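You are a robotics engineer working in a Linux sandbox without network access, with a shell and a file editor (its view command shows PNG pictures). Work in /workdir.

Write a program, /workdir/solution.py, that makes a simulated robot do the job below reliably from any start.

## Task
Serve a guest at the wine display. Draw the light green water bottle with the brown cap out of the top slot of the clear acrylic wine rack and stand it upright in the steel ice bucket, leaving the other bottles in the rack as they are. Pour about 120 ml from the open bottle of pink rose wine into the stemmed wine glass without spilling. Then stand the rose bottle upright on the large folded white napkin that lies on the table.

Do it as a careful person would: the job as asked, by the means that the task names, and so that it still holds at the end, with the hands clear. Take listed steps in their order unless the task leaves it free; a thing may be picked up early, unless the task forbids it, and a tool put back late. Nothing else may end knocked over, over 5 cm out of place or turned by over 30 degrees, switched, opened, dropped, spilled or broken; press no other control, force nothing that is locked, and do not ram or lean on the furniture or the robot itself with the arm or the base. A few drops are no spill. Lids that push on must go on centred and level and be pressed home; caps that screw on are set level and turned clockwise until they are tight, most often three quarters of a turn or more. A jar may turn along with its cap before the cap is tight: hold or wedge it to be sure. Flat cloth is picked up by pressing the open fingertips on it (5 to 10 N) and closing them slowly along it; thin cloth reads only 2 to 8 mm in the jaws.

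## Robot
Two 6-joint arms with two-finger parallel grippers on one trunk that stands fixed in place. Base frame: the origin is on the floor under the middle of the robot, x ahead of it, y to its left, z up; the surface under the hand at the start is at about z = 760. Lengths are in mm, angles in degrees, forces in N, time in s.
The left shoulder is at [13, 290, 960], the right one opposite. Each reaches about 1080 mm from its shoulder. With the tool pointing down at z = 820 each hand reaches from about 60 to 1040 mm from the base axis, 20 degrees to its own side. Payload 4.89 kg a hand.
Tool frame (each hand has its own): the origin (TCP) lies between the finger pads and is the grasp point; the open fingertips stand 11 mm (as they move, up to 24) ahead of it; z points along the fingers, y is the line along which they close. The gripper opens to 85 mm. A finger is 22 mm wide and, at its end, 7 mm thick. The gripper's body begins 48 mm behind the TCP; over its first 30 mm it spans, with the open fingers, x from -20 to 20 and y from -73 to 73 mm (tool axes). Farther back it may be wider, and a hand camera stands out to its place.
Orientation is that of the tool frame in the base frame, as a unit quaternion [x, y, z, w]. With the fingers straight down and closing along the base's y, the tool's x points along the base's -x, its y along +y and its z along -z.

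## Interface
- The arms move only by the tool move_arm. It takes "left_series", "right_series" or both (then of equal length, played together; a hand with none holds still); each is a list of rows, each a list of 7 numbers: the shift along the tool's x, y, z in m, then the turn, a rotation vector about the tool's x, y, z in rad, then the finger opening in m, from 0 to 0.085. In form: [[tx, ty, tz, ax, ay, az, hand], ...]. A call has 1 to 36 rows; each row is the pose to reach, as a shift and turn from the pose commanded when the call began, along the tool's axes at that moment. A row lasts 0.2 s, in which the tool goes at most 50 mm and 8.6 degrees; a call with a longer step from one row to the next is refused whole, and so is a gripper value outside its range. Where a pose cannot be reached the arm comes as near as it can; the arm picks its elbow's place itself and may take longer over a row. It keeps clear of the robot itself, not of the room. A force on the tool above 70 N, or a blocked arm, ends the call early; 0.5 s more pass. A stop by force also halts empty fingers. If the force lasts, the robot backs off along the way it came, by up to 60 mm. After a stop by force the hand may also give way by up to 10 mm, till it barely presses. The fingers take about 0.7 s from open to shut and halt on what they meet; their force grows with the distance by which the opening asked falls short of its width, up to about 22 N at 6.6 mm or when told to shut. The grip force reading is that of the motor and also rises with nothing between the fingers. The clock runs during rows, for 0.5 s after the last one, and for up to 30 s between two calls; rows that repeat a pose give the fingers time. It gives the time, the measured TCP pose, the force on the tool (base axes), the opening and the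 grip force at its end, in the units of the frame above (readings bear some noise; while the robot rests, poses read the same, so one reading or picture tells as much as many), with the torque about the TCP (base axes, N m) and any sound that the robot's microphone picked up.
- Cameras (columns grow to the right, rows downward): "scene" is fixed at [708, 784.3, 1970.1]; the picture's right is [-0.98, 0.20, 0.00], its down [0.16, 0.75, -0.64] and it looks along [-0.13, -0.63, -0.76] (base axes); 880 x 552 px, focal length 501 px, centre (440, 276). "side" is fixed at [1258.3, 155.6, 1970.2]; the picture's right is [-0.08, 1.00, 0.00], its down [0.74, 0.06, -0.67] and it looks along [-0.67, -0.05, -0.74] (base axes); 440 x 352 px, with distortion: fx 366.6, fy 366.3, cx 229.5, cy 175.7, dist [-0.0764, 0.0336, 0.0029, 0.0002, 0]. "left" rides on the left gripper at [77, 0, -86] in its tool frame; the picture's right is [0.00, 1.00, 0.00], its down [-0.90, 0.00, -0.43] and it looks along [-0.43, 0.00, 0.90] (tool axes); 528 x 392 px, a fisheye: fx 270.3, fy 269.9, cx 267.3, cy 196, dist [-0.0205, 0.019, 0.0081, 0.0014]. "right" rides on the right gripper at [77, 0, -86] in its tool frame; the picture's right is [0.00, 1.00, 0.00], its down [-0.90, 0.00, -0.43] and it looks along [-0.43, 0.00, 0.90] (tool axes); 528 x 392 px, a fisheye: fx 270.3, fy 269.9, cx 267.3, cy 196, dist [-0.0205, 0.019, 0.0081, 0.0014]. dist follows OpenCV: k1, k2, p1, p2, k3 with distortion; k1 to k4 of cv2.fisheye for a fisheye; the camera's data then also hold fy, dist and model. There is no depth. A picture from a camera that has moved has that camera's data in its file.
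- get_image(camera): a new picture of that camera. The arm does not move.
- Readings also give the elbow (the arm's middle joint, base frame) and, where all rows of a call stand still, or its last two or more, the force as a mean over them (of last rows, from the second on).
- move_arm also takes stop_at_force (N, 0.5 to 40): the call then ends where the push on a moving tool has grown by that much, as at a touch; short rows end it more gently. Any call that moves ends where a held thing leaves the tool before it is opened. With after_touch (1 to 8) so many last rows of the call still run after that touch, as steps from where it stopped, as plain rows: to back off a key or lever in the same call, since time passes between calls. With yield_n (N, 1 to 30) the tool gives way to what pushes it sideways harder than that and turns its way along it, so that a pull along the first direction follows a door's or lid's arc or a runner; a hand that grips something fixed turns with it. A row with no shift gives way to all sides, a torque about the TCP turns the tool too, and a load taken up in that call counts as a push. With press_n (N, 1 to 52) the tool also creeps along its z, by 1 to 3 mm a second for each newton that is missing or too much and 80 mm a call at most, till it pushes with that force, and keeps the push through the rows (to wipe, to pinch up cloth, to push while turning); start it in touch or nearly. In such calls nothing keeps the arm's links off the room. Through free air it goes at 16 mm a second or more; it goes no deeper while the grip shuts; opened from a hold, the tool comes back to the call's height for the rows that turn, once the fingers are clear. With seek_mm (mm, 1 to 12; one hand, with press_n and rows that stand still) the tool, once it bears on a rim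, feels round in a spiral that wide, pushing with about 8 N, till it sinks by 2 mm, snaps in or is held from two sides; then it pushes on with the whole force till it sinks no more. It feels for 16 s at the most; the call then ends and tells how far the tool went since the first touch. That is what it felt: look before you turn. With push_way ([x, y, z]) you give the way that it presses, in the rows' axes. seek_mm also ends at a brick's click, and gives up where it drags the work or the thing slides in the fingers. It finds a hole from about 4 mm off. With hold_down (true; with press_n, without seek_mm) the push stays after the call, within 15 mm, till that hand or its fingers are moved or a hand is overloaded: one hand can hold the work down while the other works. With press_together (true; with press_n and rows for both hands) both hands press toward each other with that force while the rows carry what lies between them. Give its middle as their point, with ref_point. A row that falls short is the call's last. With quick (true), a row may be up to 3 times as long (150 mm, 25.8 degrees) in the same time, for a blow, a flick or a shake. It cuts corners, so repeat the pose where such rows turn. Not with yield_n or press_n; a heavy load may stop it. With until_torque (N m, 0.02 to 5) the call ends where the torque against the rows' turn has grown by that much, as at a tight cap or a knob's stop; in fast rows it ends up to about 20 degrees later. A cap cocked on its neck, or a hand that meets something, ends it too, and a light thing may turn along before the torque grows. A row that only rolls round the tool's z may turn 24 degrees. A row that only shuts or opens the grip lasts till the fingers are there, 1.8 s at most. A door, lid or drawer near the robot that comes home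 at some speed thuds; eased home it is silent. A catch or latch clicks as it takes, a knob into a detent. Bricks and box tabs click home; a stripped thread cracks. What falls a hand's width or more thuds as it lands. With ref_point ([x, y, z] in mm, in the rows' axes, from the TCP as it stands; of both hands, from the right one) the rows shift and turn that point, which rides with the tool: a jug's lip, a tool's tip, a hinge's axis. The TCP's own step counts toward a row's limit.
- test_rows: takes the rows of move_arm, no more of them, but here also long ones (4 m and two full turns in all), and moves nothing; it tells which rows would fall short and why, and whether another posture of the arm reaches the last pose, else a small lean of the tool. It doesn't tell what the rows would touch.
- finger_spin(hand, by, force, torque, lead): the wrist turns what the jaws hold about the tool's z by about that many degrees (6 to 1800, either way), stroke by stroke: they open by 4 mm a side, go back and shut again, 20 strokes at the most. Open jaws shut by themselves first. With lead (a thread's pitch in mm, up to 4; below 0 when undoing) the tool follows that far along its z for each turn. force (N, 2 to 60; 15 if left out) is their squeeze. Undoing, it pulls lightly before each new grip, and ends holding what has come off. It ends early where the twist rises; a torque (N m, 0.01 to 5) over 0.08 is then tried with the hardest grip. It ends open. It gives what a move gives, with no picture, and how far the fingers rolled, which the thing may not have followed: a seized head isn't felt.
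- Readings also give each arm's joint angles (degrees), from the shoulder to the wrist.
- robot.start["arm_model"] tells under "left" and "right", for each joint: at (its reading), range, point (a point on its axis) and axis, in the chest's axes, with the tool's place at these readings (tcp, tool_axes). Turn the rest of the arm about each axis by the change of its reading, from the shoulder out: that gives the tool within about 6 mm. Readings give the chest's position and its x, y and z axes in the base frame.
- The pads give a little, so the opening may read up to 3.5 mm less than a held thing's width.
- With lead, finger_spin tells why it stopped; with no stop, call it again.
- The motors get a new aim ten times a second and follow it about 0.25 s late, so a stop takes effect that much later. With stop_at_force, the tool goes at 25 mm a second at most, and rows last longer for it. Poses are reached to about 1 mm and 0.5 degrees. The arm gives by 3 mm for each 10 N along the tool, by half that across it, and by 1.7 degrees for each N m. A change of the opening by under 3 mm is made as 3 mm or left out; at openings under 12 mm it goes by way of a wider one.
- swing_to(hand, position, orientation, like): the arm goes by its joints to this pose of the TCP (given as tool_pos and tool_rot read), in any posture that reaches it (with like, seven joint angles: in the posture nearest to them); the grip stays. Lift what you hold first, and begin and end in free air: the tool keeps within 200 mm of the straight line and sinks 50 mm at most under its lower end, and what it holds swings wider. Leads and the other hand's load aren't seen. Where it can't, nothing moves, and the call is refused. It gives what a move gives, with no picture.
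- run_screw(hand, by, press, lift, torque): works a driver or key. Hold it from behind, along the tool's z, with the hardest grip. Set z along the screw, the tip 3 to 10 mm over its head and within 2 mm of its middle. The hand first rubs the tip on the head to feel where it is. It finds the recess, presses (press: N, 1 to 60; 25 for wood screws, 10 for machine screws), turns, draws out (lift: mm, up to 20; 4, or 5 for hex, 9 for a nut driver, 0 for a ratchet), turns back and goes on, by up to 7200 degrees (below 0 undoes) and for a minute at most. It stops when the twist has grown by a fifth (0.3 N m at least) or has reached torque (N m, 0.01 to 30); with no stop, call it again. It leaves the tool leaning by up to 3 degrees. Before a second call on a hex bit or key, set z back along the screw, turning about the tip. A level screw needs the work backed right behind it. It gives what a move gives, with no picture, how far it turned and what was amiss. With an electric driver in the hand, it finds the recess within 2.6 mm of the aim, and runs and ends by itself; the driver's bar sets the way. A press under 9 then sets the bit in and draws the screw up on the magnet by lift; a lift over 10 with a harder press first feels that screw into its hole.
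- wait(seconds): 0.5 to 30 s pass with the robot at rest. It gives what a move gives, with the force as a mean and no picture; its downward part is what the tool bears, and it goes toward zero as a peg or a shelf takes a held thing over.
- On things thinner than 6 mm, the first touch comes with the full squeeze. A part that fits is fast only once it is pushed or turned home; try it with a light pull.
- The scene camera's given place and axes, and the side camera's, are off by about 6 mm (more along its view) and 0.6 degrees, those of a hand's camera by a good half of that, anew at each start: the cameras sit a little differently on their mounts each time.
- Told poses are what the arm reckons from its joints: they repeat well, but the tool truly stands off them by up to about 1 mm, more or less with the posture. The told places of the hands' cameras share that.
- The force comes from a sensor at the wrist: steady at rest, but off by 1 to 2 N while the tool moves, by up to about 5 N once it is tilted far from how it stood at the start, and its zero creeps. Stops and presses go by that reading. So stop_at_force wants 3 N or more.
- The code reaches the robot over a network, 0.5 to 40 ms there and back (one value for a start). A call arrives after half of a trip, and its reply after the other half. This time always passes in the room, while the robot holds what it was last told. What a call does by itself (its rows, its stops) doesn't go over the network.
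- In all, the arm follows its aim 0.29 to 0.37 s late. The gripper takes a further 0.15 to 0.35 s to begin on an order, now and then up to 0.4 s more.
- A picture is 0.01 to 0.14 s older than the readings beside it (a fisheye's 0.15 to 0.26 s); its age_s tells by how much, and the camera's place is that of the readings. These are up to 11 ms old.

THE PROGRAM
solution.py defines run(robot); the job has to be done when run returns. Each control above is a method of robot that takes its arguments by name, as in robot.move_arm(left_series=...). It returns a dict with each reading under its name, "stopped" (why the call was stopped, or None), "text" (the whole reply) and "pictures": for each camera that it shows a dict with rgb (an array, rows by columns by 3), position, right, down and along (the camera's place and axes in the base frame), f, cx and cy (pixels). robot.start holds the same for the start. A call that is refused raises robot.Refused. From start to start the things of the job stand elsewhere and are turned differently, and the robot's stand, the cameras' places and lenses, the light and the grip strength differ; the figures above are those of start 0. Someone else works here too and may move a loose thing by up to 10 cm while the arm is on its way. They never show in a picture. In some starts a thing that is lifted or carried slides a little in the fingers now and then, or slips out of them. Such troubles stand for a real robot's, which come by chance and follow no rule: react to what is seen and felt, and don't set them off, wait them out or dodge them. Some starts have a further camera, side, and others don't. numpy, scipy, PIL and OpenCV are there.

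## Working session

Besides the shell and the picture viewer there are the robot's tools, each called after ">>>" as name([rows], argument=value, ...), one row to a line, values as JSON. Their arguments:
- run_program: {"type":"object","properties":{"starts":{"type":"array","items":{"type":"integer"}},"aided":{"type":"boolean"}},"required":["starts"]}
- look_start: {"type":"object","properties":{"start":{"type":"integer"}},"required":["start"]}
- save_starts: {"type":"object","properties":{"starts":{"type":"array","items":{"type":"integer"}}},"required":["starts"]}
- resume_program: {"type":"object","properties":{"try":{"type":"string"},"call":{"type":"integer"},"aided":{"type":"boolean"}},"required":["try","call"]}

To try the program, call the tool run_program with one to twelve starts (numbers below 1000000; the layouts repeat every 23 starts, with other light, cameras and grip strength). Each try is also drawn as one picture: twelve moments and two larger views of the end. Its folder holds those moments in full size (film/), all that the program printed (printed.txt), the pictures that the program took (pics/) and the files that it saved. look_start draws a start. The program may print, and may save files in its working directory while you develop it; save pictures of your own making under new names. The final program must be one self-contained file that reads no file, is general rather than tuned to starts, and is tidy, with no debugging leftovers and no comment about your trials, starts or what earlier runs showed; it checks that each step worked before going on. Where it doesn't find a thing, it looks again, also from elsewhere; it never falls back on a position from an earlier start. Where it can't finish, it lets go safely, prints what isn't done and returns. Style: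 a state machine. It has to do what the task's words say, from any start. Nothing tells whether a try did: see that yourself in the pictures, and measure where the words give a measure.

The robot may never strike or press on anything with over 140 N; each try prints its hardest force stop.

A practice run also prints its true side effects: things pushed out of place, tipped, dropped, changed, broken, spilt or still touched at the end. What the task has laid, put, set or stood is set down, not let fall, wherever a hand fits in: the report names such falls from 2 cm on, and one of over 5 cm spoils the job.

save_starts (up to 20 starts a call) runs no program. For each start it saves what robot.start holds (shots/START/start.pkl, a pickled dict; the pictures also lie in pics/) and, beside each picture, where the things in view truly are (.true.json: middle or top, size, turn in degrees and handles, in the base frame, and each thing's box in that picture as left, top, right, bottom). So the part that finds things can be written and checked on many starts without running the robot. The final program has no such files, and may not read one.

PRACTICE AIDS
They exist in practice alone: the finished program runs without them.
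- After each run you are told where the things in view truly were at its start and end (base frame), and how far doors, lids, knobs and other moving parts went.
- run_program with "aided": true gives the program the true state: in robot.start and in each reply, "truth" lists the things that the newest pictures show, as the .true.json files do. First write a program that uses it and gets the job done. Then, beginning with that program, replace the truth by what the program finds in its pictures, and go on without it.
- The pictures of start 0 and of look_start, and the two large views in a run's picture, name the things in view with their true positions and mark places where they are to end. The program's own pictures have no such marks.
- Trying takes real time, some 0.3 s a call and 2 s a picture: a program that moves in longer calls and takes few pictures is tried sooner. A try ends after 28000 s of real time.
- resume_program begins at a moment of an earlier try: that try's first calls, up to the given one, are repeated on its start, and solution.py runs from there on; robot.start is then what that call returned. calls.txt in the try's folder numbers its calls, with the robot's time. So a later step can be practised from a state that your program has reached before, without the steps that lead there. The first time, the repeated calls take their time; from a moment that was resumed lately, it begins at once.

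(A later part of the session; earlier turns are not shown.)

>>> run_program(starts=[1,2,3,4,5,7,8,9,10,12,13,14], aided=true)

```text
start 1: the program ran to its end; ended at 108 s after 75 calls; force stops 0; side effects: spilled 121 ml or g; travel rose is still touched; something was spilt; picture: runs/015_start1/film.png
truly, at the start (base frame, mm): mineral water bottle middle [846.0, 47.0, 1203.0], turned 90.0 degrees; wine bucket top [504.0, 252.0, 764.0], turned -84.0 degrees; rose wine bottle middle [418.0, 19.0, 908.0], turned 107.0 degrees; wine glass middle [574.0, 58.0, 862.0], turned -25.0 degrees; folded napkin middle [372.0, -360.0, 763.0], turned 155.0 degrees
truly, at the end (base frame, mm): mineral water bottle middle [846.0, 47.0, 1203.0], turned 90.0 degrees; wine bucket top [504.0, 252.0, 764.0], turned -84.0 degrees; rose wine bottle middle [622.0, -187.0, 1221.0], turned 93.0 degrees; wine glass middle [574.0, 58.0, 862.0], turned -25.0 degrees; folded napkin middle [372.0, -360.0, 763.0], turned 155.0 degrees; screw cap middle [703.0, 123.0, 1127.0], turned 90.0 degrees; screw cap middle [712.0, 47.0, 1202.0], turned 90.0 degrees; foil capsule middle [734.0, 47.0, 1051.0], turned 90.0 degrees; ice bucket handle middle [445.0, 247.0, 927.0], turned to 93.0 degrees (shut 93.0, open -93.0); foil capsule middle [719.0, -30.0, 979.0], turned 90.0 degrees; bottle opener middle [800.0, 375.0, 1247.0], turned -15.0 degrees; cocktail napkin middle [901.0, -31.0, 1321.0], its own corners [[848.0, 19.0, 1319.0], [847.0, 17.0, 1320.0], [848.0, 16.0, 1320.0], [850.0, 18.0, 1321.0]], 26% lying open; white wine bottle middle [848.0, 123.0, 1128.0], turned 90.0 degrees; screw cap middle [721.0, 47.0, 900.0], turned 90.0 degrees; ice bucket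 middle [504.0, 252.0, 855.0], turned -84.0 degrees; marble board middle [901.0, 27.0, 1312.0], turned -88.0 degrees
truly, parts that move: ice bucket handle turns from 93 (shut) to -93 (open) degrees: 93 at the start, 93 to 93 on the way, 93 at the end

start 2: the program ran to its end; ended at 114 s after 78 calls; force stops 0; side effects: spilled 133 ml or g; travel rose is still touched; something was spilt; picture: runs/015_start2/film.png
truly, at the start (base frame, mm): mineral water bottle middle [796.0, -3.0, 1203.0], turned 90.0 degrees; wine bucket top [433.0, 176.0, 764.0], turned 81.0 degrees; rose wine bottle middle [227.0, 72.0, 908.0], turned 90.0 degrees; wine glass middle [512.0, -57.0, 862.0], turned -25.0 degrees; folded napkin middle [322.0, -143.0, 763.0], turned -28.0 degrees; screw cap middle [662.0, -3.0, 1202.0], turned 90.0 degrees
truly, at the end (base frame, mm): mineral water bottle middle [796.0, -3.0, 1203.0], turned 90.0 degrees; wine bucket top [433.0, 176.0, 764.0], turned 81.0 degrees; rose wine bottle middle [636.0, -277.0, 1248.0], turned 75.0 degrees; wine glass middle [512.0, -57.0, 862.0], turned -25.0 degrees; folded napkin middle [322.0, -143.0, 763.0], turned -28.0 degrees; screw cap middle [662.0, -3.0, 1202.0], turned 90.0 degrees; screw cap middle [653.0, 73.0, 1127.0], turned 90.0 degrees; foil capsule middle [684.0, -3.0, 1051.0], turned 90.0 degrees; foil capsule middle [669.0, -80.0, 979.0], turned 90.0 degrees; cocktail napkin middle [851.0, -81.0, 1321.0], its own corners [[798.0, -31.0, 1319.0], [797.0, -33.0, 1320.0], [798.0, -34.0, 1320.0], [800.0, -32.0, 1321.0]], 26% lying open; ice bucket handle middle [491.0, 166.0, 927.0], turned to 93.0 degrees (shut 93.0, open -93.0); screw cap middle [671.0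, -3.0, 900.0], turned 90.0 degrees; white wine bottle middle [798.0, 73.0, 1128.0], turned 90.0 degrees; acrylic wine rack middle [846.0, -3.0, 1072.0], turned -90.0 degrees; marble board middle [851.0, -23.0, 1312.0], turned -88.0 degrees; gold-topped wine bottle middle [807.0, -3.0, 1051.0], turned 90.0 degrees
truly, parts that move: ice bucket handle turns from 93 (shut) to -93 (open) degrees: 93 at the start, 93 to 93 on the way, 93 at the end

start 3: the program ran to its end; ended at 100 s after 71 calls; force stops 0; side effects: spilled 137 ml or g; travel rose is still touched; something was spilt; picture: runs/015_start3/film.png
truly, at the start (base frame, mm): mineral water bottle middle [846.0, -3.0, 1203.0], turned 90.0 degrees; wine bucket top [475.0, 161.0, 764.0], turned -79.0 degrees; rose wine bottle middle [308.0, -38.0, 908.0], turned 171.0 degrees; wine glass middle [517.0, -18.0, 862.0], turned -122.0 degrees; folded napkin middle [382.0, -295.0, 763.0], turned -65.0 degrees
truly, at the end (base frame, mm): mineral water bottle middle [846.0, -3.0, 1203.0], turned 90.0 degrees; wine bucket top [475.0, 161.0, 764.0], turned -79.0 degrees; rose wine bottle middle [416.0, -250.0, 1240.0], turned 166.0 degrees; wine glass middle [517.0, -18.0, 862.0], turned -122.0 degrees; folded napkin middle [382.0, -295.0, 763.0], turned -65.0 degrees; screw cap middle [703.0, 74.0, 1127.0], turned 90.0 degrees; screw cap middle [712.0, -3.0, 1202.0], turned 90.0 degrees; foil capsule middle [734.0, -3.0, 1051.0], turned 90.0 degrees; ice bucket handle middle [417.0, 151.0, 927.0], turned to 93.0 degrees (shut 93.0, open -93.0); foil capsule middle [719.0, -79.0, 979.0], turned 90.0 degrees; screw cap middle [721.0, -3.0, 900.0], turned 90.0 degrees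; ice bucket middle [475.0, 161.0, 855.0], turned -79.0 degrees; bottle opener middle [800.0, 325.0, 1247.0], turned -15.0 degrees; white wine bottle middle [848.0, 74.0, 1128.0], turned 90.0 degrees; acrylic wine rack middle [896.0, -3.0, 1072.0], turned -90.0 degrees; gold-topped wine bottle middle [857.0, -3.0, 1051.0], turned 90.0 degrees
truly, parts that move: ice bucket handle turns from 93 (shut) to -93 (open) degrees: 93 at the start, 93 to 93 on the way, 93 at the end

start 4: the program ran to its end; ended at 105 s after 75 calls; force stops 0; side effects: spilled 136 ml or g; travel rose is still touched; something was spilt; picture: runs/015_start4/film.png
truly, at the start (base frame, mm): mineral water bottle middle [846.0, -53.0, 1203.0], turned 90.0 degrees; wine bucket top [430.0, 239.0, 764.0], turned 25.0 degrees; rose wine bottle middle [483.0, 42.0, 908.0], turned 54.0 degrees; wine glass middle [624.0, -104.0, 862.0], turned 153.0 degrees; folded napkin middle [355.0, -189.0, 763.0], turned -155.0 degrees; screw cap middle [712.0, -53.0, 1202.0], turned 90.0 degrees; foil capsule middle [719.0, -129.0, 979.0], turned 90.0 degrees; foil capsule middle [734.0, -53.0, 1051.0], turned 90.0 degrees; screw cap middle [703.0, 24.0, 1127.0], turned 90.0 degrees; cocktail napkin middle [901.0, -131.0, 1321.0], its own corners [[848.0, -81.0, 1319.0], [847.0, -83.0, 1320.0], [848.0, -84.0, 1320.0], [850.0, -82.0, 1321.0]], 26% lying open; marble board middle [901.0, -73.0, 1312.0], turned -88.0 degrees
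truly, at the end (base frame, mm): mineral water bottle middle [846.0, -53.0, 1203.0], turned 90.0 degrees; wine bucket top [430.0, 239.0, 764.0], turned 25.0 degrees; rose wine bottle middle [394.0, -5.0, 1248.0], turned 54.0 degrees; wine glass middle [624.0, -104.0, 862.0], turned 153.0 degrees; folded napkin middle [355.0, -189.0, 763.0], turned -155.0 degrees; screw cap middle [703.0, 24.0, 1127.0], turned 90.0 degrees; screw cap middle [712.0, -53.0, 1202.0], turned 90.0 degrees; foil capsule middle [734.0, -53.0, 1051.0], turned 90.0 degrees; ice bucket handle middle [454.0, 185.0, 927.0], turned to 93.0 degrees (shut 93.0, open -93.0); foil capsule middle [719.0, -129.0, 979.0], turned 90.0 degrees; screw cap middle [721.0, -53.0, 900.0], turned 90.0 degrees; white wine bottle middle [848.0, 24.0, 1128.0], turned 90.0 degrees; bottle opener middle [800.0, 275.0, 1247.0], turned -15.0 degrees; acrylic wine rack middle [896.0, -53.0, 1072.0], turned -90.0 degrees; gold-topped wine bottle middle [857.0, -53.0, 1051.0], turned 90.0 degrees; ice bucket middle [430.0, 239.0, 855.0], turned 25.0 degrees
truly, parts that move: ice bucket handle turns from 93 (shut) to -93 (open) degrees: 93 at the start, 93 to 93 on the way, 93 at the end

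start 5: the program ran to its end; ended at 149 s after 96 calls; force stops 0; side effects: spilled 124 ml or g; travel rose is still touched; something was spilt; picture: runs/015_start5/film.png
truly, at the start (base frame, mm): mineral water bottle middle [846.0, -103.0, 1203.0], turned 90.0 degrees; wine bucket top [327.0, 293.0, 764.0], turned -28.0 degrees; rose wine bottle middle [361.0, -121.0, 908.0], turned -111.0 degrees; wine glass middle [658.0, 8.0, 862.0], turned -177.0 degrees; folded napkin middle [371.0, -325.0, 763.0], turned -16.0 degrees; bottle opener middle [800.0, 225.0, 1247.0], turned -15.0 degrees; wooden block sign middle [780.0, 430.0, 1265.0], turned -86.0 degrees; bottle stopper middle [780.0, 385.0, 1073.0], turned -80.0 degrees; bottle stopper middle [785.0, 265.0, 1009.0], turned -102.0 degrees; ice bucket handle middle [298.0, 241.0, 927.0], turned to 93.0 degrees (shut 93.0, open -93.0); screw cap middle [703.0, -27.0, 1127.0], turned 90.0 degrees; ice bucket middle [327.0, 293.0, 855.0], turned -28.0 degrees; screw cap middle [712.0, -103.0, 1202.0], turned 90.0 degrees; whisky bottle middle [780.0, 385.0, 943.0], turned -80.0 degrees; stemless wine glass middle [790.0, 620.0, 1289.0], turned -80.0 degrees
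truly, at the end (base frame, mm): mineral water bottle middle [846.0, -103.0, 1203.0], turned 90.0 degrees; wine bucket top [327.0, 293.0, 764.0], turned -28.0 degrees; rose wine bottle middle [421.0, 88.0, 1248.0], turned 171.0 degrees; wine glass middle [658.0, 8.0, 862.0], turned -177.0 degrees; folded napkin middle [371.0, -325.0, 763.0], turned -16.0 degrees; bottle opener middle [800.0, 225.0, 1247.0], turned -15.0 degrees; bottle stopper middle [785.0, 265.0, 1009.0], turned -102.0 degrees; bottle stopper middle [780.0, 385.0, 1073.0], turned -80.0 degrees; screw cap middle [703.0, -27.0, 1127.0], turned 90.0 degrees; wooden block sign middle [780.0, 430.0, 1265.0], turned -86.0 degrees; screw cap middle [712.0, -103.0, 1202.0], turned 90.0 degrees; ice bucket handle middle [298.0, 241.0, 927.0], turned to 93.0 degrees (shut 93.0, open -93.0); whisky bottle middle [785.0, 265.0, 911.0], turned -102.0 degrees; whisky bottle middle [780.0, 385.0, 943.0], turned -80.0 degrees; bottle stopper middle [950.0, 330.0, 1101.0], turned -85.0 degrees; foil capsule middle [734.0, -103.0, 1051.0], turned 90.0 degrees
truly, parts that move: ice bucket handle turns from 93 (shut) to -93 (open) degrees: 93 at the start, 93 to 93 on the way, 93 at the end

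start 7: the program ran to its end; ended at 102 s after 71 calls; force stops 0; side effects: spilled 115 ml or g; travel rose is still touched; something was spilt; picture: runs/015_start7/film.png
truly, at the start (base frame, mm): mineral water bottle middle [846.0, -53.0, 1203.0], turned 90.0 degrees; wine bucket top [358.0, 285.0, 764.0], turned 90.0 degrees; rose wine bottle middle [280.0, -21.0, 908.0], turned 29.0 degrees; wine glass middle [576.0, -31.0, 862.0], turned -164.0 degrees; folded napkin middle [366.0, -261.0, 763.0], turned 47.0 degrees
truly, at the end (base frame, mm): mineral water bottle middle [846.0, -53.0, 1203.0], turned 90.0 degrees; rose wine bottle middle [376.0, -182.0, 1237.0], turned 27.0 degrees; wine glass middle [576.0, -31.0, 862.0], turned -164.0 degrees; folded napkin middle [366.0, -261.0, 763.0], turned 47.0 degrees; screw cap middle [703.0, 23.0, 1127.0], turned 90.0 degrees; screw cap middle [712.0, -53.0, 1202.0], turned 90.0 degrees; foil capsule middle [734.0, -53.0, 1051.0], turned 90.0 degrees; bottle opener middle [800.0, 275.0, 1247.0], turned -15.0 degrees; foil capsule middle [719.0, -130.0, 979.0], turned 90.0 degrees; white wine bottle middle [848.0, 23.0, 1128.0], turned 90.0 degrees; screw cap middle [721.0, -53.0, 900.0], turned 90.0 degrees; ice bucket handle middle [417.0, 284.0, 927.0], turned to 93.0 degrees (shut 93.0, open -93.0); bottle stopper middle [785.0, 315.0, 1009.0], turned -102.0 degrees; acrylic wine rack middle [896.0, -53.0, 1072.0], turned -90.0 degrees; gold-topped wine bottle middle [857.0, -53.0, 1051.0], turned 90.0 degrees; cocktail napkin middle [901.0, -13.0, 1321.0], its own corners [[848.0, 37.0, 1319.0], [847.0, 35.0, 1320.0], [848.0, 34.0, 1320.0], [850.0, 36.0, 1321.0]], 26%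 lying open
truly, parts that move: ice bucket handle turns from 93 (shut) to -93 (open) degrees: 93 at the start, 93 to 93 on the way, 93 at the end

start 8: the program ran to its end; ended at 110 s after 77 calls; force stops 0; side effects: spilled 141 ml or g; travel rose is still touched; something was spilt; picture: runs/015_start8/film.png
truly, at the start (base frame, mm): mineral water bottle middle [846.0, -3.0, 1203.0], turned 90.0 degrees; wine bucket top [441.0, 357.0, 764.0], turned -101.0 degrees; rose wine bottle middle [298.0, 65.0, 908.0], turned -168.0 degrees; wine glass middle [620.0, 8.0, 862.0], turned -6.0 degrees; folded napkin middle [341.0, -408.0, 763.0], turned 138.0 degrees
truly, at the end (base frame, mm): mineral water bottle middle [846.0, -3.0, 1203.0], turned 90.0 degrees; wine bucket top [441.0, 357.0, 764.0], turned -101.0 degrees; rose wine bottle middle [421.0, 159.0, 1248.0], turned -155.0 degrees; wine glass middle [620.0, 8.0, 862.0], turned -6.0 degrees; folded napkin middle [341.0, -408.0, 763.0], turned 138.0 degrees; screw cap middle [712.0, -3.0, 1202.0], turned 90.0 degrees; screw cap middle [703.0, 73.0, 1127.0], turned 90.0 degrees; foil capsule middle [734.0, -3.0, 1051.0], turned 90.0 degrees; cocktail napkin middle [901.0, 37.0, 1321.0], its own corners [[848.0, 87.0, 1319.0], [847.0, 85.0, 1320.0], [848.0, 84.0, 1320.0], [850.0, 86.0, 1321.0]], 26% lying open; marble board middle [901.0, -23.0, 1312.0], turned -88.0 degrees; cocktail napkin middle [901.0, -81.0, 1321.0], its own corners [[848.0, -31.0, 1319.0], [847.0, -33.0, 1320.0], [848.0, -34.0, 1320.0], [850.0, -32.0, 1321.0]], 26% lying open; white wine bottle middle [848.0, 73.0, 1128.0], turned 90.0 degrees; foil capsule middle [719.0, -80.0, 979.0],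 turned 90.0 degrees; acrylic wine rack middle [896.0, -3.0, 1072.0], turned -90.0 degrees; bottle opener middle [800.0, 325.0, 1247.0], turned -15.0 degrees; gold-topped wine bottle middle [857.0, -3.0, 1051.0], turned 90.0 degrees
truly, parts that move: ice bucket handle turns from 93 (shut) to -93 (open) degrees: 93 at the start, 93 to 93 on the way, 93 at the end

start 9: the program ran to its end; ended at 106 s after 74 calls; force stops 0; side effects: spilled 113 ml or g; travel rose is still touched; something was spilt; picture: runs/015_start9/film.png
truly, at the start (base frame, mm): mineral water bottle middle [846.0, -3.0, 1203.0], turned 90.0 degrees; wine bucket top [424.0, 317.0, 764.0], turned -54.0 degrees; rose wine bottle middle [562.0, -21.0, 908.0], turned 105.0 degrees; wine glass middle [517.0, 94.0, 862.0], turned 95.0 degrees; folded napkin middle [321.0, -219.0, 763.0], turned 48.0 degrees; screw cap middle [712.0, -3.0, 1202.0], turned 90.0 degrees; foil capsule middle [719.0, -79.0, 979.0], turned 90.0 degrees; foil capsule middle [734.0, -3.0, 1051.0], turned 90.0 degrees; screw cap middle [703.0, 74.0, 1127.0], turned 90.0 degrees; cocktail napkin middle [901.0, -81.0, 1321.0], its own corners [[848.0, -31.0, 1319.0], [847.0, -33.0, 1320.0], [848.0, -34.0, 1320.0], [850.0, -32.0, 1321.0]], 26% lying open
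truly, at the end (base frame, mm): mineral water bottle middle [846.0, -3.0, 1203.0], turned 90.0 degrees; wine bucket top [424.0, 317.0, 764.0], turned -54.0 degrees; rose wine bottle middle [597.0, -142.0, 1249.0], turned 83.0 degrees; wine glass middle [517.0, 94.0, 862.0], turned 95.0 degrees; folded napkin middle [321.0, -219.0, 763.0], turned 48.0 degrees; screw cap middle [712.0, -3.0, 1202.0], turned 90.0 degrees; screw cap middle [703.0, 74.0, 1127.0], turned 90.0 degrees; foil capsule middle [734.0, -3.0, 1051.0], turned 90.0 degrees; foil capsule middle [719.0, -79.0, 979.0], turned 90.0 degrees; bottle opener middle [800.0, 325.0, 1247.0], turned -15.0 degrees; cocktail napkin middle [901.0, -81.0, 1321.0], its own corners [[848.0, -31.0, 1319.0], [847.0, -33.0, 1320.0], [848.0, -34.0, 1320.0], [850.0, -32.0, 1321.0]], 26% lying open; ice bucket handle middle [376.0, 283.0, 927.0], turned to 93.0 degrees (shut 93.0, open -93.0); marble board middle [901.0, -23.0, 1312.0], turned -88.0 degrees; acrylic wine rack middle [896.0, -3.0, 1072.0], turned -90.0 degrees; cocktail napkin middle [901.0, 37.0, 1321.0], its own corners [[848.0, 87.0, 1319.0], [847.0, 85.0, 1320.0], [848.0, 84.0, 1320.0], [850.0, 86.0, 1321.0]], 26% lying open; bottle stopper middle [785.0, 365.0, 1009.0], turned -102.0 degrees
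truly, parts that move: ice bucket handle turns from 93 (shut) to -93 (open) degrees: 93 at the start, 93 to 93 on the way, 93 at the end

start 10: the program ran to its end; ended at 116 s after 81 calls; force stops 0; side effects: spilled 128 ml or g; travel rose is still touched; something was spilt; picture: runs/015_start10/film.png
truly, at the start (base frame, mm): mineral water bottle middle [896.0, -53.0, 1203.0], turned 90.0 degrees; wine bucket top [505.0, 172.0, 764.0], turned 20.0 degrees; rose wine bottle middle [417.0, -21.0, 908.0], turned -54.0 degrees; wine glass middle [596.0, -3.0, 862.0], turned -23.0 degrees; folded napkin middle [390.0, -416.0, 763.0], turned 59.0 degrees; bottle opener middle [850.0, 275.0, 1247.0], turned -15.0 degrees; ice bucket handle middle [525.0, 116.0, 927.0], turned to 93.0 degrees (shut 93.0, open -93.0); screw cap middle [753.0, 23.0, 1127.0], turned 90.0 degrees; wooden block sign middle [830.0, 480.0, 1265.0], turned -86.0 degrees; bottle stopper middle [830.0, 435.0, 1073.0], turned -80.0 degrees; bottle stopper middle [835.0, 315.0, 1009.0], turned -102.0 degrees; ice bucket middle [505.0, 172.0, 855.0], turned 20.0 degrees; screw cap middle [762.0, -53.0, 1202.0], turned 90.0 degrees
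truly, at the end (base frame, mm): mineral water bottle middle [896.0, -53.0, 1203.0], turned 90.0 degrees; wine bucket top [505.0, 172.0, 764.0], turned 20.0 degrees; rose wine bottle middle [672.0, -243.0, 1239.0], turned -62.0 degrees; wine glass middle [596.0, -3.0, 862.0], turned -23.0 degrees; folded napkin middle [390.0, -416.0, 763.0], turned 59.0 degrees; screw cap middle [753.0, 23.0, 1127.0], turned 90.0 degrees; screw cap middle [762.0, -53.0, 1202.0], turned 90.0 degrees; foil capsule middle [784.0, -53.0, 1051.0], turned 90.0 degrees; ice bucket handle middle [525.0, 116.0, 927.0], turned to 93.0 degrees (shut 93.0, open -93.0); foil capsule middle [769.0, -130.0, 979.0], turned 90.0 degrees; cocktail napkin middle [951.0, -131.0, 1321.0], its own corners [[898.0, -81.0, 1319.0], [897.0, -83.0, 1320.0], [898.0, -84.0, 1320.0], [900.0, -82.0, 1321.0]], 26% lying open; bottle opener middle [850.0, 275.0, 1247.0], turned -15.0 degrees; marble board middle [951.0, -73.0, 1312.0], turned -88.0 degrees; white wine bottle middle [898.0, 23.0, 1128.0], turned 90.0 degrees; screw cap middle [771.0, -53.0, 900.0], turned 90.0 degrees; acrylic wine rack middle [946.0, -53.0, 1072.0], turned -90.0 degrees
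truly, parts that move: ice bucket handle turns from 93 (shut) to -93 (open) degrees: 93 at the start, 93 to 93 on the way, 93 at the end

start 12: the program crashed; ended at 51 s after 27 calls; force stops 0; side effects: travel rose is still touched; picture: runs/015_start12/film.png
truly, at the start (base frame, mm): mineral water bottle middle [796.0, 47.0, 1203.0], turned 90.0 degrees; wine bucket top [523.0, 177.0, 764.0], turned -126.0 degrees; rose wine bottle middle [233.0, 210.0, 908.0], turned -9.0 degrees; wine glass middle [504.0, -36.0, 862.0], turned 9.0 degrees; folded napkin middle [330.0, -195.0, 763.0], turned 82.0 degrees; screw cap middle [662.0, 47.0, 1202.0], turned 90.0 degrees; foil capsule middle [669.0, -29.0, 979.0], turned 90.0 degrees; foil capsule middle [684.0, 47.0, 1051.0], turned 90.0 degrees; cocktail napkin middle [851.0, -31.0, 1321.0], its own corners [[798.0, 19.0, 1319.0], [797.0, 17.0, 1320.0], [798.0, 16.0, 1320.0], [800.0, 18.0, 1321.0]], 26% lying open; screw cap middle [653.0, 124.0, 1127.0], turned 90.0 degrees; tumbler middle [530.0, -360.0, 806.0], turned -90.0 degrees
truly, at the end (base frame, mm): mineral water bottle middle [796.0, 47.0, 1203.0], turned 90.0 degrees; wine bucket top [523.0, 177.0, 764.0], turned -126.0 degrees; rose wine bottle middle [233.0, 209.0, 1006.0], turned -9.0 degrees; wine glass middle [504.0, -36.0, 862.0], turned 9.0 degrees; folded napkin middle [330.0, -195.0, 763.0], turned 82.0 degrees; ice bucket handle middle [476.0, 213.0, 927.0], turned to 93.0 degrees (shut 93.0, open -93.0); ice bucket middle [523.0, 177.0, 855.0], turned -126.0 degrees; wooden block sign middle [730.0, 580.0, 1265.0], turned -86.0 degrees; bottle opener middle [750.0, 375.0, 1247.0], turned -15.0 degrees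; record brush middle [540.0, 450.0, 771.0], turned -98.0 degrees
truly, parts that move: ice bucket handle turns from 93 (shut) to -93 (open) degrees: 93 at the start, 93 to 93 on the way, 93 at the end
Traceback (most recent call last):
  File "solution.py", line 1361, in run
    _run(_Spy(robot)); log('wall',_time.time()-_T0)
    ~~~~^^^^^^^^^^^^^
  File "solution.py", line 1312, in run
    log('STATE',st.__name__,rig.reading['clock']); st=st()
                                                      ~~^^
  File "solution.py", line 1085, in lift_rose
    rig.move(hand, at(rig.aim[hand][0], CARRY_HEIGHT), step=25)
    ~~~~~~~~^^^^^^^^^^^^^^^^^^^^^^^^^^^^^^^^^^^^^^^^^^^^^^^^^^^
  File "solution.py", line 696, in move
    raise Trouble(f"the {hand} arm was stopped: {stopped}")
<run_path>.Trouble: the right arm was stopped: out of reach

start 13: the program ran to its end; ended at 108 s after 74 calls; force stops 0; side effects: spilled 115 ml or g; travel rose is still touched; something was spilt; picture: runs/015_start13/film.png
truly, at the start (base frame, mm): mineral water bottle middle [846.0, -3.0, 1203.0], turned 90.0 degrees; wine bucket top [433.0, 336.0, 764.0], turned 175.0 degrees; rose wine bottle middle [430.0, -97.0, 908.0], turned 149.0 degrees; wine glass middle [622.0, -89.0, 862.0], turned 131.0 degrees; folded napkin middle [318.0, -288.0, 763.0], turned 9.0 degrees
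truly, at the end (base frame, mm): mineral water bottle middle [846.0, -3.0, 1203.0], turned 90.0 degrees; wine bucket top [433.0, 336.0, 764.0], turned 175.0 degrees; rose wine bottle middle [455.0, -275.0, 1249.0], turned 152.0 degrees; wine glass middle [622.0, -89.0, 862.0], turned 131.0 degrees; folded napkin middle [318.0, -288.0, 763.0], turned 9.0 degrees; screw cap middle [712.0, -3.0, 1202.0], turned 90.0 degrees; screw cap middle [703.0, 74.0, 1127.0], turned 90.0 degrees; foil capsule middle [734.0, -3.0, 1051.0], turned 90.0 degrees; foil capsule middle [719.0, -79.0, 979.0], turned 90.0 degrees; white wine bottle middle [848.0, 74.0, 1128.0], turned 90.0 degrees; screw cap middle [721.0, -3.0, 900.0], turned 90.0 degrees; acrylic wine rack middle [896.0, -3.0, 1072.0], turned -90.0 degrees; gold-topped wine bottle middle [857.0, -3.0, 1051.0], turned 90.0 degrees; marble board middle [901.0, -23.0, 1312.0], turned -88.0 degrees; cocktail napkin middle [901.0, 37.0, 1321.0], its own corners [[848.0, 87.0, 1319.0], [847.0, 85.0, 1320.0], [848.0, 84.0, 1320.0], [850.0, 86.0, 1321.0]], 26% lying open; cocktail napkin middle [901.0, -81.0, 1321.0], its own corners [[848.0, -31.0, 1319.0], [847.0, -33.0, 1320.0], [848.0, -34.0, 1320.0], [850.0, -32.0, 1321.0]], 26% lying open

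start 14: the program ran to its end; ended at 108 s after 76 calls; force stops 0; side effects: spilled 131 ml or g; travel rose is still touched; something was spilt; picture: runs/015_start14/film.png
truly, at the start (base frame, mm): mineral water bottle middle [846.0, 47.0, 1203.0], turned 90.0 degrees; wine bucket top [539.0, 274.0, 764.0], turned 173.0 degrees; rose wine bottle middle [361.0, 93.0, 908.0], turned 46.0 degrees; wine glass middle [520.0, 79.0, 862.0], turned -90.0 degrees; folded napkin middle [320.0, -167.0, 763.0], turned -172.0 degrees
truly, at the end (base frame, mm): mineral water bottle middle [846.0, 47.0, 1203.0], turned 90.0 degrees; wine bucket top [539.0, 274.0, 764.0], turned 173.0 degrees; rose wine bottle middle [304.0, 204.0, 1242.0], turned 51.0 degrees; wine glass middle [520.0, 79.0, 862.0], turned -90.0 degrees; folded napkin middle [320.0, -167.0, 763.0], turned -172.0 degrees; screw cap middle [703.0, 124.0, 1127.0], turned 90.0 degrees; screw cap middle [712.0, 47.0, 1202.0], turned 90.0 degrees; foil capsule middle [734.0, 47.0, 1051.0], turned 90.0 degrees; foil capsule middle [719.0, -29.0, 979.0], turned 90.0 degrees; white wine bottle middle [848.0, 124.0, 1128.0], turned 90.0 degrees; screw cap middle [721.0, 47.0, 900.0], turned 90.0 degrees; bottle opener middle [800.0, 375.0, 1247.0], turned -15.0 degrees; ice bucket handle middle [547.0, 332.0, 927.0], turned to 93.0 degrees (shut 93.0, open -93.0); acrylic wine rack middle [896.0, 47.0, 1072.0], turned -90.0 degrees; cocktail napkin middle [901.0, 87.0, 1321.0], its own corners [[848.0, 137.0, 1319.0], [847.0, 135.0, 1320.0], [848.0, 134.0, 1320.0], [850.0, 136.0, 1321.0]], 26% lying open; gold-topped wine bottle middle [857.0, 47.0, 1051.0], turned 90.0 degrees
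truly, parts that move: ice bucket handle turns from 93 (shut) to -93 (open) degrees: 93 at the start, 93 to 93 on the way, 93 at the end
```

```bash
cd /workdir; ls; ls dev tools runs; wc -l dev/p*.py; cat tools/build.sh tools/exp.sh tools/ed.py tools/lg.sh tools/pk.py tools/data.py
```

```text
__pycache__
dev
pics
runs
shots
solution.py
start0
tools
v
dev:
d1.py
e1.py
e2.py
e3.py
e4.py
e5.py
lib.py
p1_base.py
p2_vision.py
p3_plan.py
p4_rig.py
p5_job.py
p9_debug.py

runs:
003_start15
004_start15
005_start15
006_start15
007_start15
008_start0
008_start1
008_start11
008_start2
008_start3
008_start4
008_start5
008_start7
008_start8
008_start9
009_start2
010_start0
010_start11
010_start2
010_start4
010_start5
010_start6
011_start0
011_start11
012_start0
012_start15
013_start0
014_start0
014_start11
014_start18
014_start6
015_start1
015_start10
015_start12
015_start13
015_start14
015_start2
015_start3
015_start4
015_start5
015_start7
015_start8
015_start9

tools:
build.sh
cam.py
data.py
dry.py
ed.py
exp.sh
lg.sh
mock.py
mont.py
pk.py
plantest.py
truth.py
  244 dev/p1_base.py
  261 dev/p2_vision.py
  123 dev/p3_plan.py
  111 dev/p4_rig.py
  566 dev/p5_job.py
   33 dev/p9_debug.py
 1338 total
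#!/bin/bash
cd /workdir; cat dev/p1_base.py dev/p2_vision.py dev/p3_plan.py dev/p4_rig.py dev/p5_job.py dev/p9_debug.py > solution.py; python3 -m py_compile solution.py && wc -l solution.py
#!/bin/bash
# build the solution with an experiment appended: exp.sh file
cd /workdir; cat dev/p1_base.py dev/p2_vision.py dev/p3_plan.py dev/p4_rig.py dev/p5_job.py $1 dev/p9_debug.py > solution.py; python3 -m py_compile solution.py && wc -l solution.py
def sub(f,a,b,n=1):
    s=open(f).read(); assert s.count(a)>=1,(f,a); open(f,'w').write(s.replace(a,b) if n==0 else s.replace(a,b,n))
def span(f,a,b,new):
    s=open(f).read(); i=s.index(a); j=s.index(b,i); open(f,'w').write(s[:i]+new+s[j:])
P1,P2,P3,P4,P5,P9=['/workdir/dev/'+n+'.py' for n in 'p1_base p2_vision p3_plan p4_rig p5_job p9_debug'.split()]
#!/bin/bash
# show a run's log without the noise
grep -v "allow a turn about the tool's z of: [^\"]*\"\]$" /workdir/runs/$1/log.txt | sed -e "s/\"[a-z]* joints allow a turn[^\"]*\", //g" | grep -v "${2:-^  pic}" | cut -c1-${3:-190}
# montage of saved pictures: pk.py run cols scale n1 n2 ...
import sys,pickle; sys.path.insert(0,'/workdir/tools')
from mont import mont
r,cols,scale=sys.argv[1],int(sys.argv[2]),float(sys.argv[3])
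mont([pickle.load(open(f'/workdir/runs/{r}/p{int(n):03d}.pkl','rb'))[0]['rgb'][...,::-1] for n in sys.argv[4:]],'/workdir/v/a.png',cols,scale,sys.argv[4:])
import sys,pickle,time; sys.path.insert(0,'/workdir/tools')
from truth import truth
from mont import mont
for f in ('p1_base','p2_vision','p3_plan'): exec(open(f'/workdir/dev/{f}.py').read())
DEBUG=[]
def log(*a): DEBUG.append(a)
np.set_printoptions(precision=1,suppress=True,linewidth=200)
RUN8=(0,1,2,3,4,5,7,8,9,11); STARTS=[s for s in range(40) if s!=21]
def shots(s): return pickle.load(open(f'/workdir/runs/008_start{s}/shots.pkl','rb'))
def start(s):
    st=pickle.load(open(f'/workdir/shots/{s}/start.pkl','rb'))
    T={n:np.array(t.get('centre') or t.get('top')) for n,t in truth(s).items() if t.get('centre') or t.get('top')}
    return {h:(st['pictures'][h],(np.array(st[h+'_tool_pos']),Rotation.from_quat(st[h+'_tool_rot']).as_matrix()),T) for h in HANDS}
def V(sh,shift=np.zeros(3)): return View(sh[0],sh[1],shift)
import re,glob
def shift_of(run,hand):
    l=[x for x in open(f'/workdir/runs/{run}/log.txt') if x.startswith('shift '+hand)]
    return np.array([float(v) for v in l[-1].split('[')[1].split(']')[0].split()])
def PV(run,n):
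    sh=pickle.load(open(f'/workdir/runs/{run}/p{n:03d}.pkl','rb'))
    hand=[x.split()[2] for x in open(f'/workdir/runs/{run}/log.txt') if x.startswith(f'  pic {n} ')][0]
    v=View(sh[0],sh[1],shift_of(run,hand)); v.T=sh[2]; v.hand=hand; v.n=n; v.run=run; return v
def pics(run):
    out=[];st=None
    for x in open(f'/workdir/runs/{run}/log.txt'):
        if x.startswith('STATE'): st=x.split()[1]
        if x.startswith('  pic'): out.append((st,int(x.split()[1]),x.split()[2]))
    return out
```

```bash
cd /workdir; cat dev/p1_base.py
```

```text
"""Serve a guest at the wine display.

The water bottle is too heavy to be held level by its neck, so the left hand draws it only
as far as its heel still rests in the rack. The right hand takes it by the body and turns it
upright; the left hand takes it back from above and stands it in the ice bucket.
One hand then takes the rose bottle by its body, pours while its camera reads the wine's line
in the bottle, and stands the bottle on the napkin. The other hand's camera keeps an eye on
the glass and on the napkin.
Lengths are in mm, angles in degrees, forces in N and volumes in ml.
"""
import collections
import itertools
import math

import cv2
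import numpy as np
from scipy import ndimage, optimize
from scipy.spatial.transform import Rotation

HANDS = ("left", "right")
AHEAD, LEFT, UP = np.eye(3)
TABLE = 760.0
PORTION = 120.0

# Sizes of the things of the job; heights count from each thing's foot.
WATER_LENGTH, WATER_RADIUS, CAP_LENGTH, CAP_RADIUS = 283.0, 39.0, 21.0, 15.2
RACK_SLOT = TABLE + 442.0   # the height of a bottle's axis in the top slot
BUCKET_HEIGHT, BUCKET_MOUTH, BUCKET_RADIUS, BUCKET_FLOOR = 190.0, 72.0, 86.0, 4.0
ROSE_HEIGHT, ROSE_RADIUS, ROSE_BORE, ROSE_NECK, ROSE_MOUTH = 296.0, 38.0, 34.3, 14.0, 10.5
WINE_RADIUS, WINE_OUTLINE = 35.3, 37.4      # as the wine looks through the wall, from in front and at the sides
GLASS_HEIGHT, GLASS_RIM, GLASS_RADIUS = 205.0, 31.3, 41.0
TUMBLER_HEIGHT, TUMBLER_RIM = 92.0, 39.0
NAPKIN_SIDE, NAPKIN_HEIGHT = 162.0, 7.0

CAP_GRIP, NECK_GRIP, BODY_GRIP = 14.0, 35.0, 180.0     # where the water bottle is held, from the cap's top
DRAWN = 155.0               # drawn this far, its heel still rests in the rack
ROSE_GRIP = 125.0           # the rose bottle is held this far above its foot
CARRY_HEIGHT = 1225.0       # the held rose bottle clears everything on the table


class Trouble(Exception):
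    """A step did not work."""


# ---------------------------------------------------------------- geometry

def unit(v):
    v = np.asarray(v, float)
    return v / np.linalg.norm(v)


def heading(angle):
    return np.array([math.cos(math.radians(angle)), math.sin(math.radians(angle)), 0.0])


def turn(axis, angle):
    return Rotation.from_rotvec(unit(axis) * math.radians(angle)).as_matrix()


def frame(z, x):
    """Tool axes with the fingers along z and the camera toward x."""
    z = unit(z)
    x = unit(x - z * np.dot(x, z))
    return np.column_stack([x, np.cross(z, x), z])


def at(xy, z):
    return np.array([xy[0], xy[1], z], float)


def grid(*axes):
    return np.stack(np.meshgrid(*axes, indexing="ij"), -1)


def apart(a, b):
    return math.hypot(a[0] - b[0], a[1] - b[1])


def between(start, end, count):
    """Poses at even steps after start, up to and including end."""
    spin = Rotation.from_matrix(end[1] @ start[1].T).as_rotvec()
    return [(start[0] + (end[0] - start[0]) * t, Rotation.from_rotvec(spin * t).as_matrix() @ start[1])
            for t in np.arange(1, count + 1) / count]


DOWN = frame(-UP, -AHEAD)           # fingers down, camera toward the robot
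FACING = frame(AHEAD + UP / 6, UP)  # fingers toward the rack and a little up, camera on top
SLANTED = turn(AHEAD, 55) @ DOWN    # fingers from the upper right across a bottle in the rack


# ---------------------------------------------------------------- the arms
# The left arm is the mirror image of the right one. Joint vectors leave out the fixed third joint.

ARM_BASE = np.array([60.0, -420.0, 960.0])
UPPER_ARM, FOREARM, SIDEWAYS, WRIST, TOOL = 425.0, 392.0, 134.0, 100.0, 242.0
JOINT_LOW = np.array([-170.0, -95.0, 2.0, -66.0, -170.0, -175.0])
JOINT_HIGH = np.array([170.0, 112.0, 164.0, 273.0, 170.0, 175.0])
MIRROR = {"right": np.ones(3), "left": np.array([1.0, -1.0, 1.0])}
CAMERA_PLACE = np.array([77.0, 0.0, -86.0])

# Balls (x, y, z, radius in the tool frame) that cover the gripper and what it may hold.
GRIPPER_BALLS = np.array([[0, 0, -150, 45], [0, 0, -110, 44], [0, 0, -78, 36], [-35, 0, -105, 30],
                          [77, 0, -86, 25], [55, 0, -120, 20], [0, 53, -50, 23], [0, -53, -50, 23],
                          [0, 47, -3, 16], [0, -47, -3, 16]], float)
NO_BALLS = np.zeros((0, 4))
WATER_SHAPE = [(12, 18), (40, 18), (75, 22), (120, 35), (165, 41), (210, 42), (250, 46)]
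ROSE_SHAPE = [(30, 44), (65, 41), (100, 41), (135, 41), (170, 40), (195, 36), (235, 15), (260, 15), (286, 15)]

# The ways of holding a bottle: its name, its width in the jaws, how far its foot is and the balls that cover it.
Hold = collections.namedtuple("Hold", "name width foot balls")
BY_CAP = Hold("water", 32.0, WATER_LENGTH - CAP_GRIP, np.array([[*FACING[0] * (s - CAP_GRIP), r] for s, r in WATER_SHAPE]))
BY_BODY = Hold("water", 77.0, WATER_LENGTH - BODY_GRIP, np.array([[BODY_GRIP - s, 0, 0, r] for s, r in WATER_SHAPE]))
BY_NECK = Hold("water", 32.0, WATER_LENGTH - NECK_GRIP, np.array([[0, 0, s - NECK_GRIP, r] for s, r in WATER_SHAPE]))
ROSE_HOLD = Hold("rose", 76.0, ROSE_GRIP, np.array([[s - ROSE_GRIP, 0, 0, r] for s, r in ROSE_SHAPE]))


def skeleton(joints):
    """Axes and joint places of the right arm for rows of joint angles."""
    pan, lift, elbow, pitch, yaw, roll = np.radians(np.atleast_2d(joints)).T[..., None]
    out = np.cos(pan) * AHEAD + np.sin(pan) * LEFT
    side = np.cos(pan) * LEFT - np.sin(pan) * AHEAD
    bend = ARM_BASE + UPPER_ARM * (np.sin(lift) * out + np.cos(lift) * UP)
    wrist = bend + FOREARM * (np.sin(lift + elbow) * out + np.cos(lift + elbow) * UP)
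    slope = lift + elbow - pitch
    link = np.cos(slope) * out - np.sin(slope) * UP
    z = np.cos(yaw) * side - np.sin(yaw) * (np.sin(slope) * out + np.cos(slope) * UP)
    x = -np.cos(roll) * link - np.sin(roll) * np.cross(z, link)
    tcp = wrist + SIDEWAYS * side + WRIST * link + TOOL * z
    return side, bend, wrist, link, tcp, np.stack([x, np.cross(z, x), z], -1)


def forward(hand, joints):
    *_, tcp, axes = skeleton(joints)
    flip = MIRROR[hand]
    return tcp[0] * flip, axes[0] * np.outer(flip, flip)


def inverse(hand, pose):
    """The postures, at most two, that reach a pose well within the joints' ranges."""
    flip = MIRROR[hand]
    axes = pose[1] * np.outer(flip, flip)
    z = axes[:, 2]
    hub = pose[0] * flip - TOOL * z - ARM_BASE
    span = math.hypot(hub[0], hub[1])
    if span < SIDEWAYS + 20:
        return []
    pan = math.atan2(hub[1], hub[0]) - math.asin(SIDEWAYS / span)
    out = np.array([math.cos(pan), math.sin(pan), 0.0])
    found = []
    for sign in (1, -1):
        yaw = sign * math.acos(min(1.0, max(-1.0, z[1] * out[0] - z[0] * out[1])))
        slope = math.atan2(-sign * (z @ out), -sign * z[2])
        link = math.cos(slope) * out - math.sin(slope) * UP
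        far, high = (hub - WRIST * link) @ out, hub[2] - WRIST * link[2]
        cosine = (far ** 2 + high ** 2 - UPPER_ARM ** 2 - FOREARM ** 2) / (2 * UPPER_ARM * FOREARM)
        if abs(cosine) > 0.97:
            continue
        elbow = math.acos(cosine)
        lift = math.atan2(far, high) - math.atan2(FOREARM * math.sin(elbow), UPPER_ARM + FOREARM * cosine)
        roll = math.atan2(axes[:, 1] @ link, -(axes[:, 0] @ link))
        joints = np.degrees([pan, lift, elbow, lift + elbow - slope, yaw, roll])
        joints[3] = (joints[3] + 76.5) % 360 - 76.5
        if np.all(joints > JOINT_LOW + 3) and np.all(joints < JOINT_HIGH - 3):
            found.append(joints)
    return found


def wrist_slope(joints):
    """0 where the wrist's link points outward (tool down), 90 where it hangs down (tool level)."""
    return joints[1] + joints[2] - joints[3]


def posture(hand, pose, slope):
    """The posture for a pose whose wrist slope is near the given one, or None."""
    near = [q for q in inverse(hand, pose) if abs(wrist_slope(q) - slope) < 89]
    return near[0] if near else None


def postures(hand, poses, slope):
    """The postures along a path, or None if a pose is out of reach."""
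    path = [posture(hand, pose, slope) for pose in poses]
    return None if any(joints is None for joints in path) else np.array(path)


SHOULDER_BALLS, FOREARM_BALLS = 7, 7


def arm_balls(hand, joints, load=NO_BALLS):
    """Centres (postures, balls, 3) and radii of balls that cover an arm and its load."""
    side, bend, wrist, link, tcp, axes = skeleton(joints)
    hub = wrist + SIDEWAYS * side
    parts = [(ARM_BASE + 0 * side, 68)]
    parts += [(ARM_BASE + (bend - ARM_BASE) * t + 138 * side, 62) for t in np.linspace(0, 1, SHOULDER_BALLS - 1)]
    parts += [(bend + (wrist - bend) * t + 7 * side, 62 if t == 0 else 46) for t in np.linspace(0, 1, FOREARM_BALLS)]
    parts += [(wrist + 70 * side, 45), (hub - 15 * link, 46), (hub + 50 * link, 44),
              (hub + WRIST * link - 15 * axes[..., 2], 46), (hub + WRIST * link + 45 * axes[..., 2], 44)]
    held = np.vstack([GRIPPER_BALLS, load * np.append(MIRROR[hand], 1)])
    centres = np.concatenate([np.stack([p for p, _ in parts], 1),
                              tcp[:, None] + np.einsum("nij,kj->nki", axes, held[:, :3])], 1)
    return centres * MIRROR[hand], np.append([r for _, r in parts], held[:, 3])


# ---------------------------------------------------------------- free space

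class Space:
    """Obstacles as upright cylinders (x, y, radius, top), boxes and balls."""

    def __init__(self):
        self.cylinders = [(-70, 0, 45, 1500), (60, 420, 78, 1000), (60, -420, 78, 1000)]
        self.boxes = [((-120, -540, 0), (185, 540, 797)), ((185, -2000, 0), (2000, 2000, TABLE + 42))]
        self.balls = np.array([[-45.0, 0.0, 1545.0, 115.0]])

    def add_balls(self, centres, radii):
        radii = np.broadcast_to(radii, centres.shape[:-1])
        self.balls = np.vstack([self.balls, np.column_stack([centres.reshape(-1, 3), radii.ravel()])])
        return self

    def distance(self, points):
        gaps = [(np.linalg.norm(points[..., None, :] - self.balls[:, :3], axis=-1) - self.balls[:, 3]).min(-1)]
        for x, y, radius, top in self.cylinders:
            aside, above = np.hypot(points[..., 0] - x, points[..., 1] - y) - radius, points[..., 2] - top
            gaps.append(np.hypot(np.maximum(aside, 0), np.maximum(above, 0)) + np.minimum(np.maximum(aside, above), 0))
        for low, high in self.boxes:
            beyond = np.maximum(np.subtract(low, points), points - high)
            gaps.append(np.linalg.norm(np.maximum(beyond, 0), axis=-1) + np.minimum(beyond.max(-1), 0))
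        return np.min(gaps, 0)

    def clearance(self, hand, joints, load=NO_BALLS, standing=False):
        """The least gap of an arm, in these postures, to the obstacles and to itself.

        A load that is standing is about to be lifted or set down and is left out.
        """
        centres, radii = arm_balls(hand, joints, NO_BALLS if standing else load)
        least = (self.distance(centres[:, 3:]) - radii[3:]).min()
        wrist = SHOULDER_BALLS + FOREARM_BALLS
        for near, far in ((slice(0, SHOULDER_BALLS), slice(wrist - 1, None)),
                          (slice(SHOULDER_BALLS, wrist - 2), slice(wrist + 5, None))):
            gaps = np.linalg.norm(centres[:, near, None] - centres[:, None, far], axis=-1)
            least = min(least, (gaps - radii[near, None] - radii[far]).min())
        return float(least)

    def swing_clearance(self, hand, start, end, load=NO_BALLS):
        count = 2 + int(np.abs(end - start).max() / 4)
        return self.clearance(hand, np.linspace(start, end, count), load)
```

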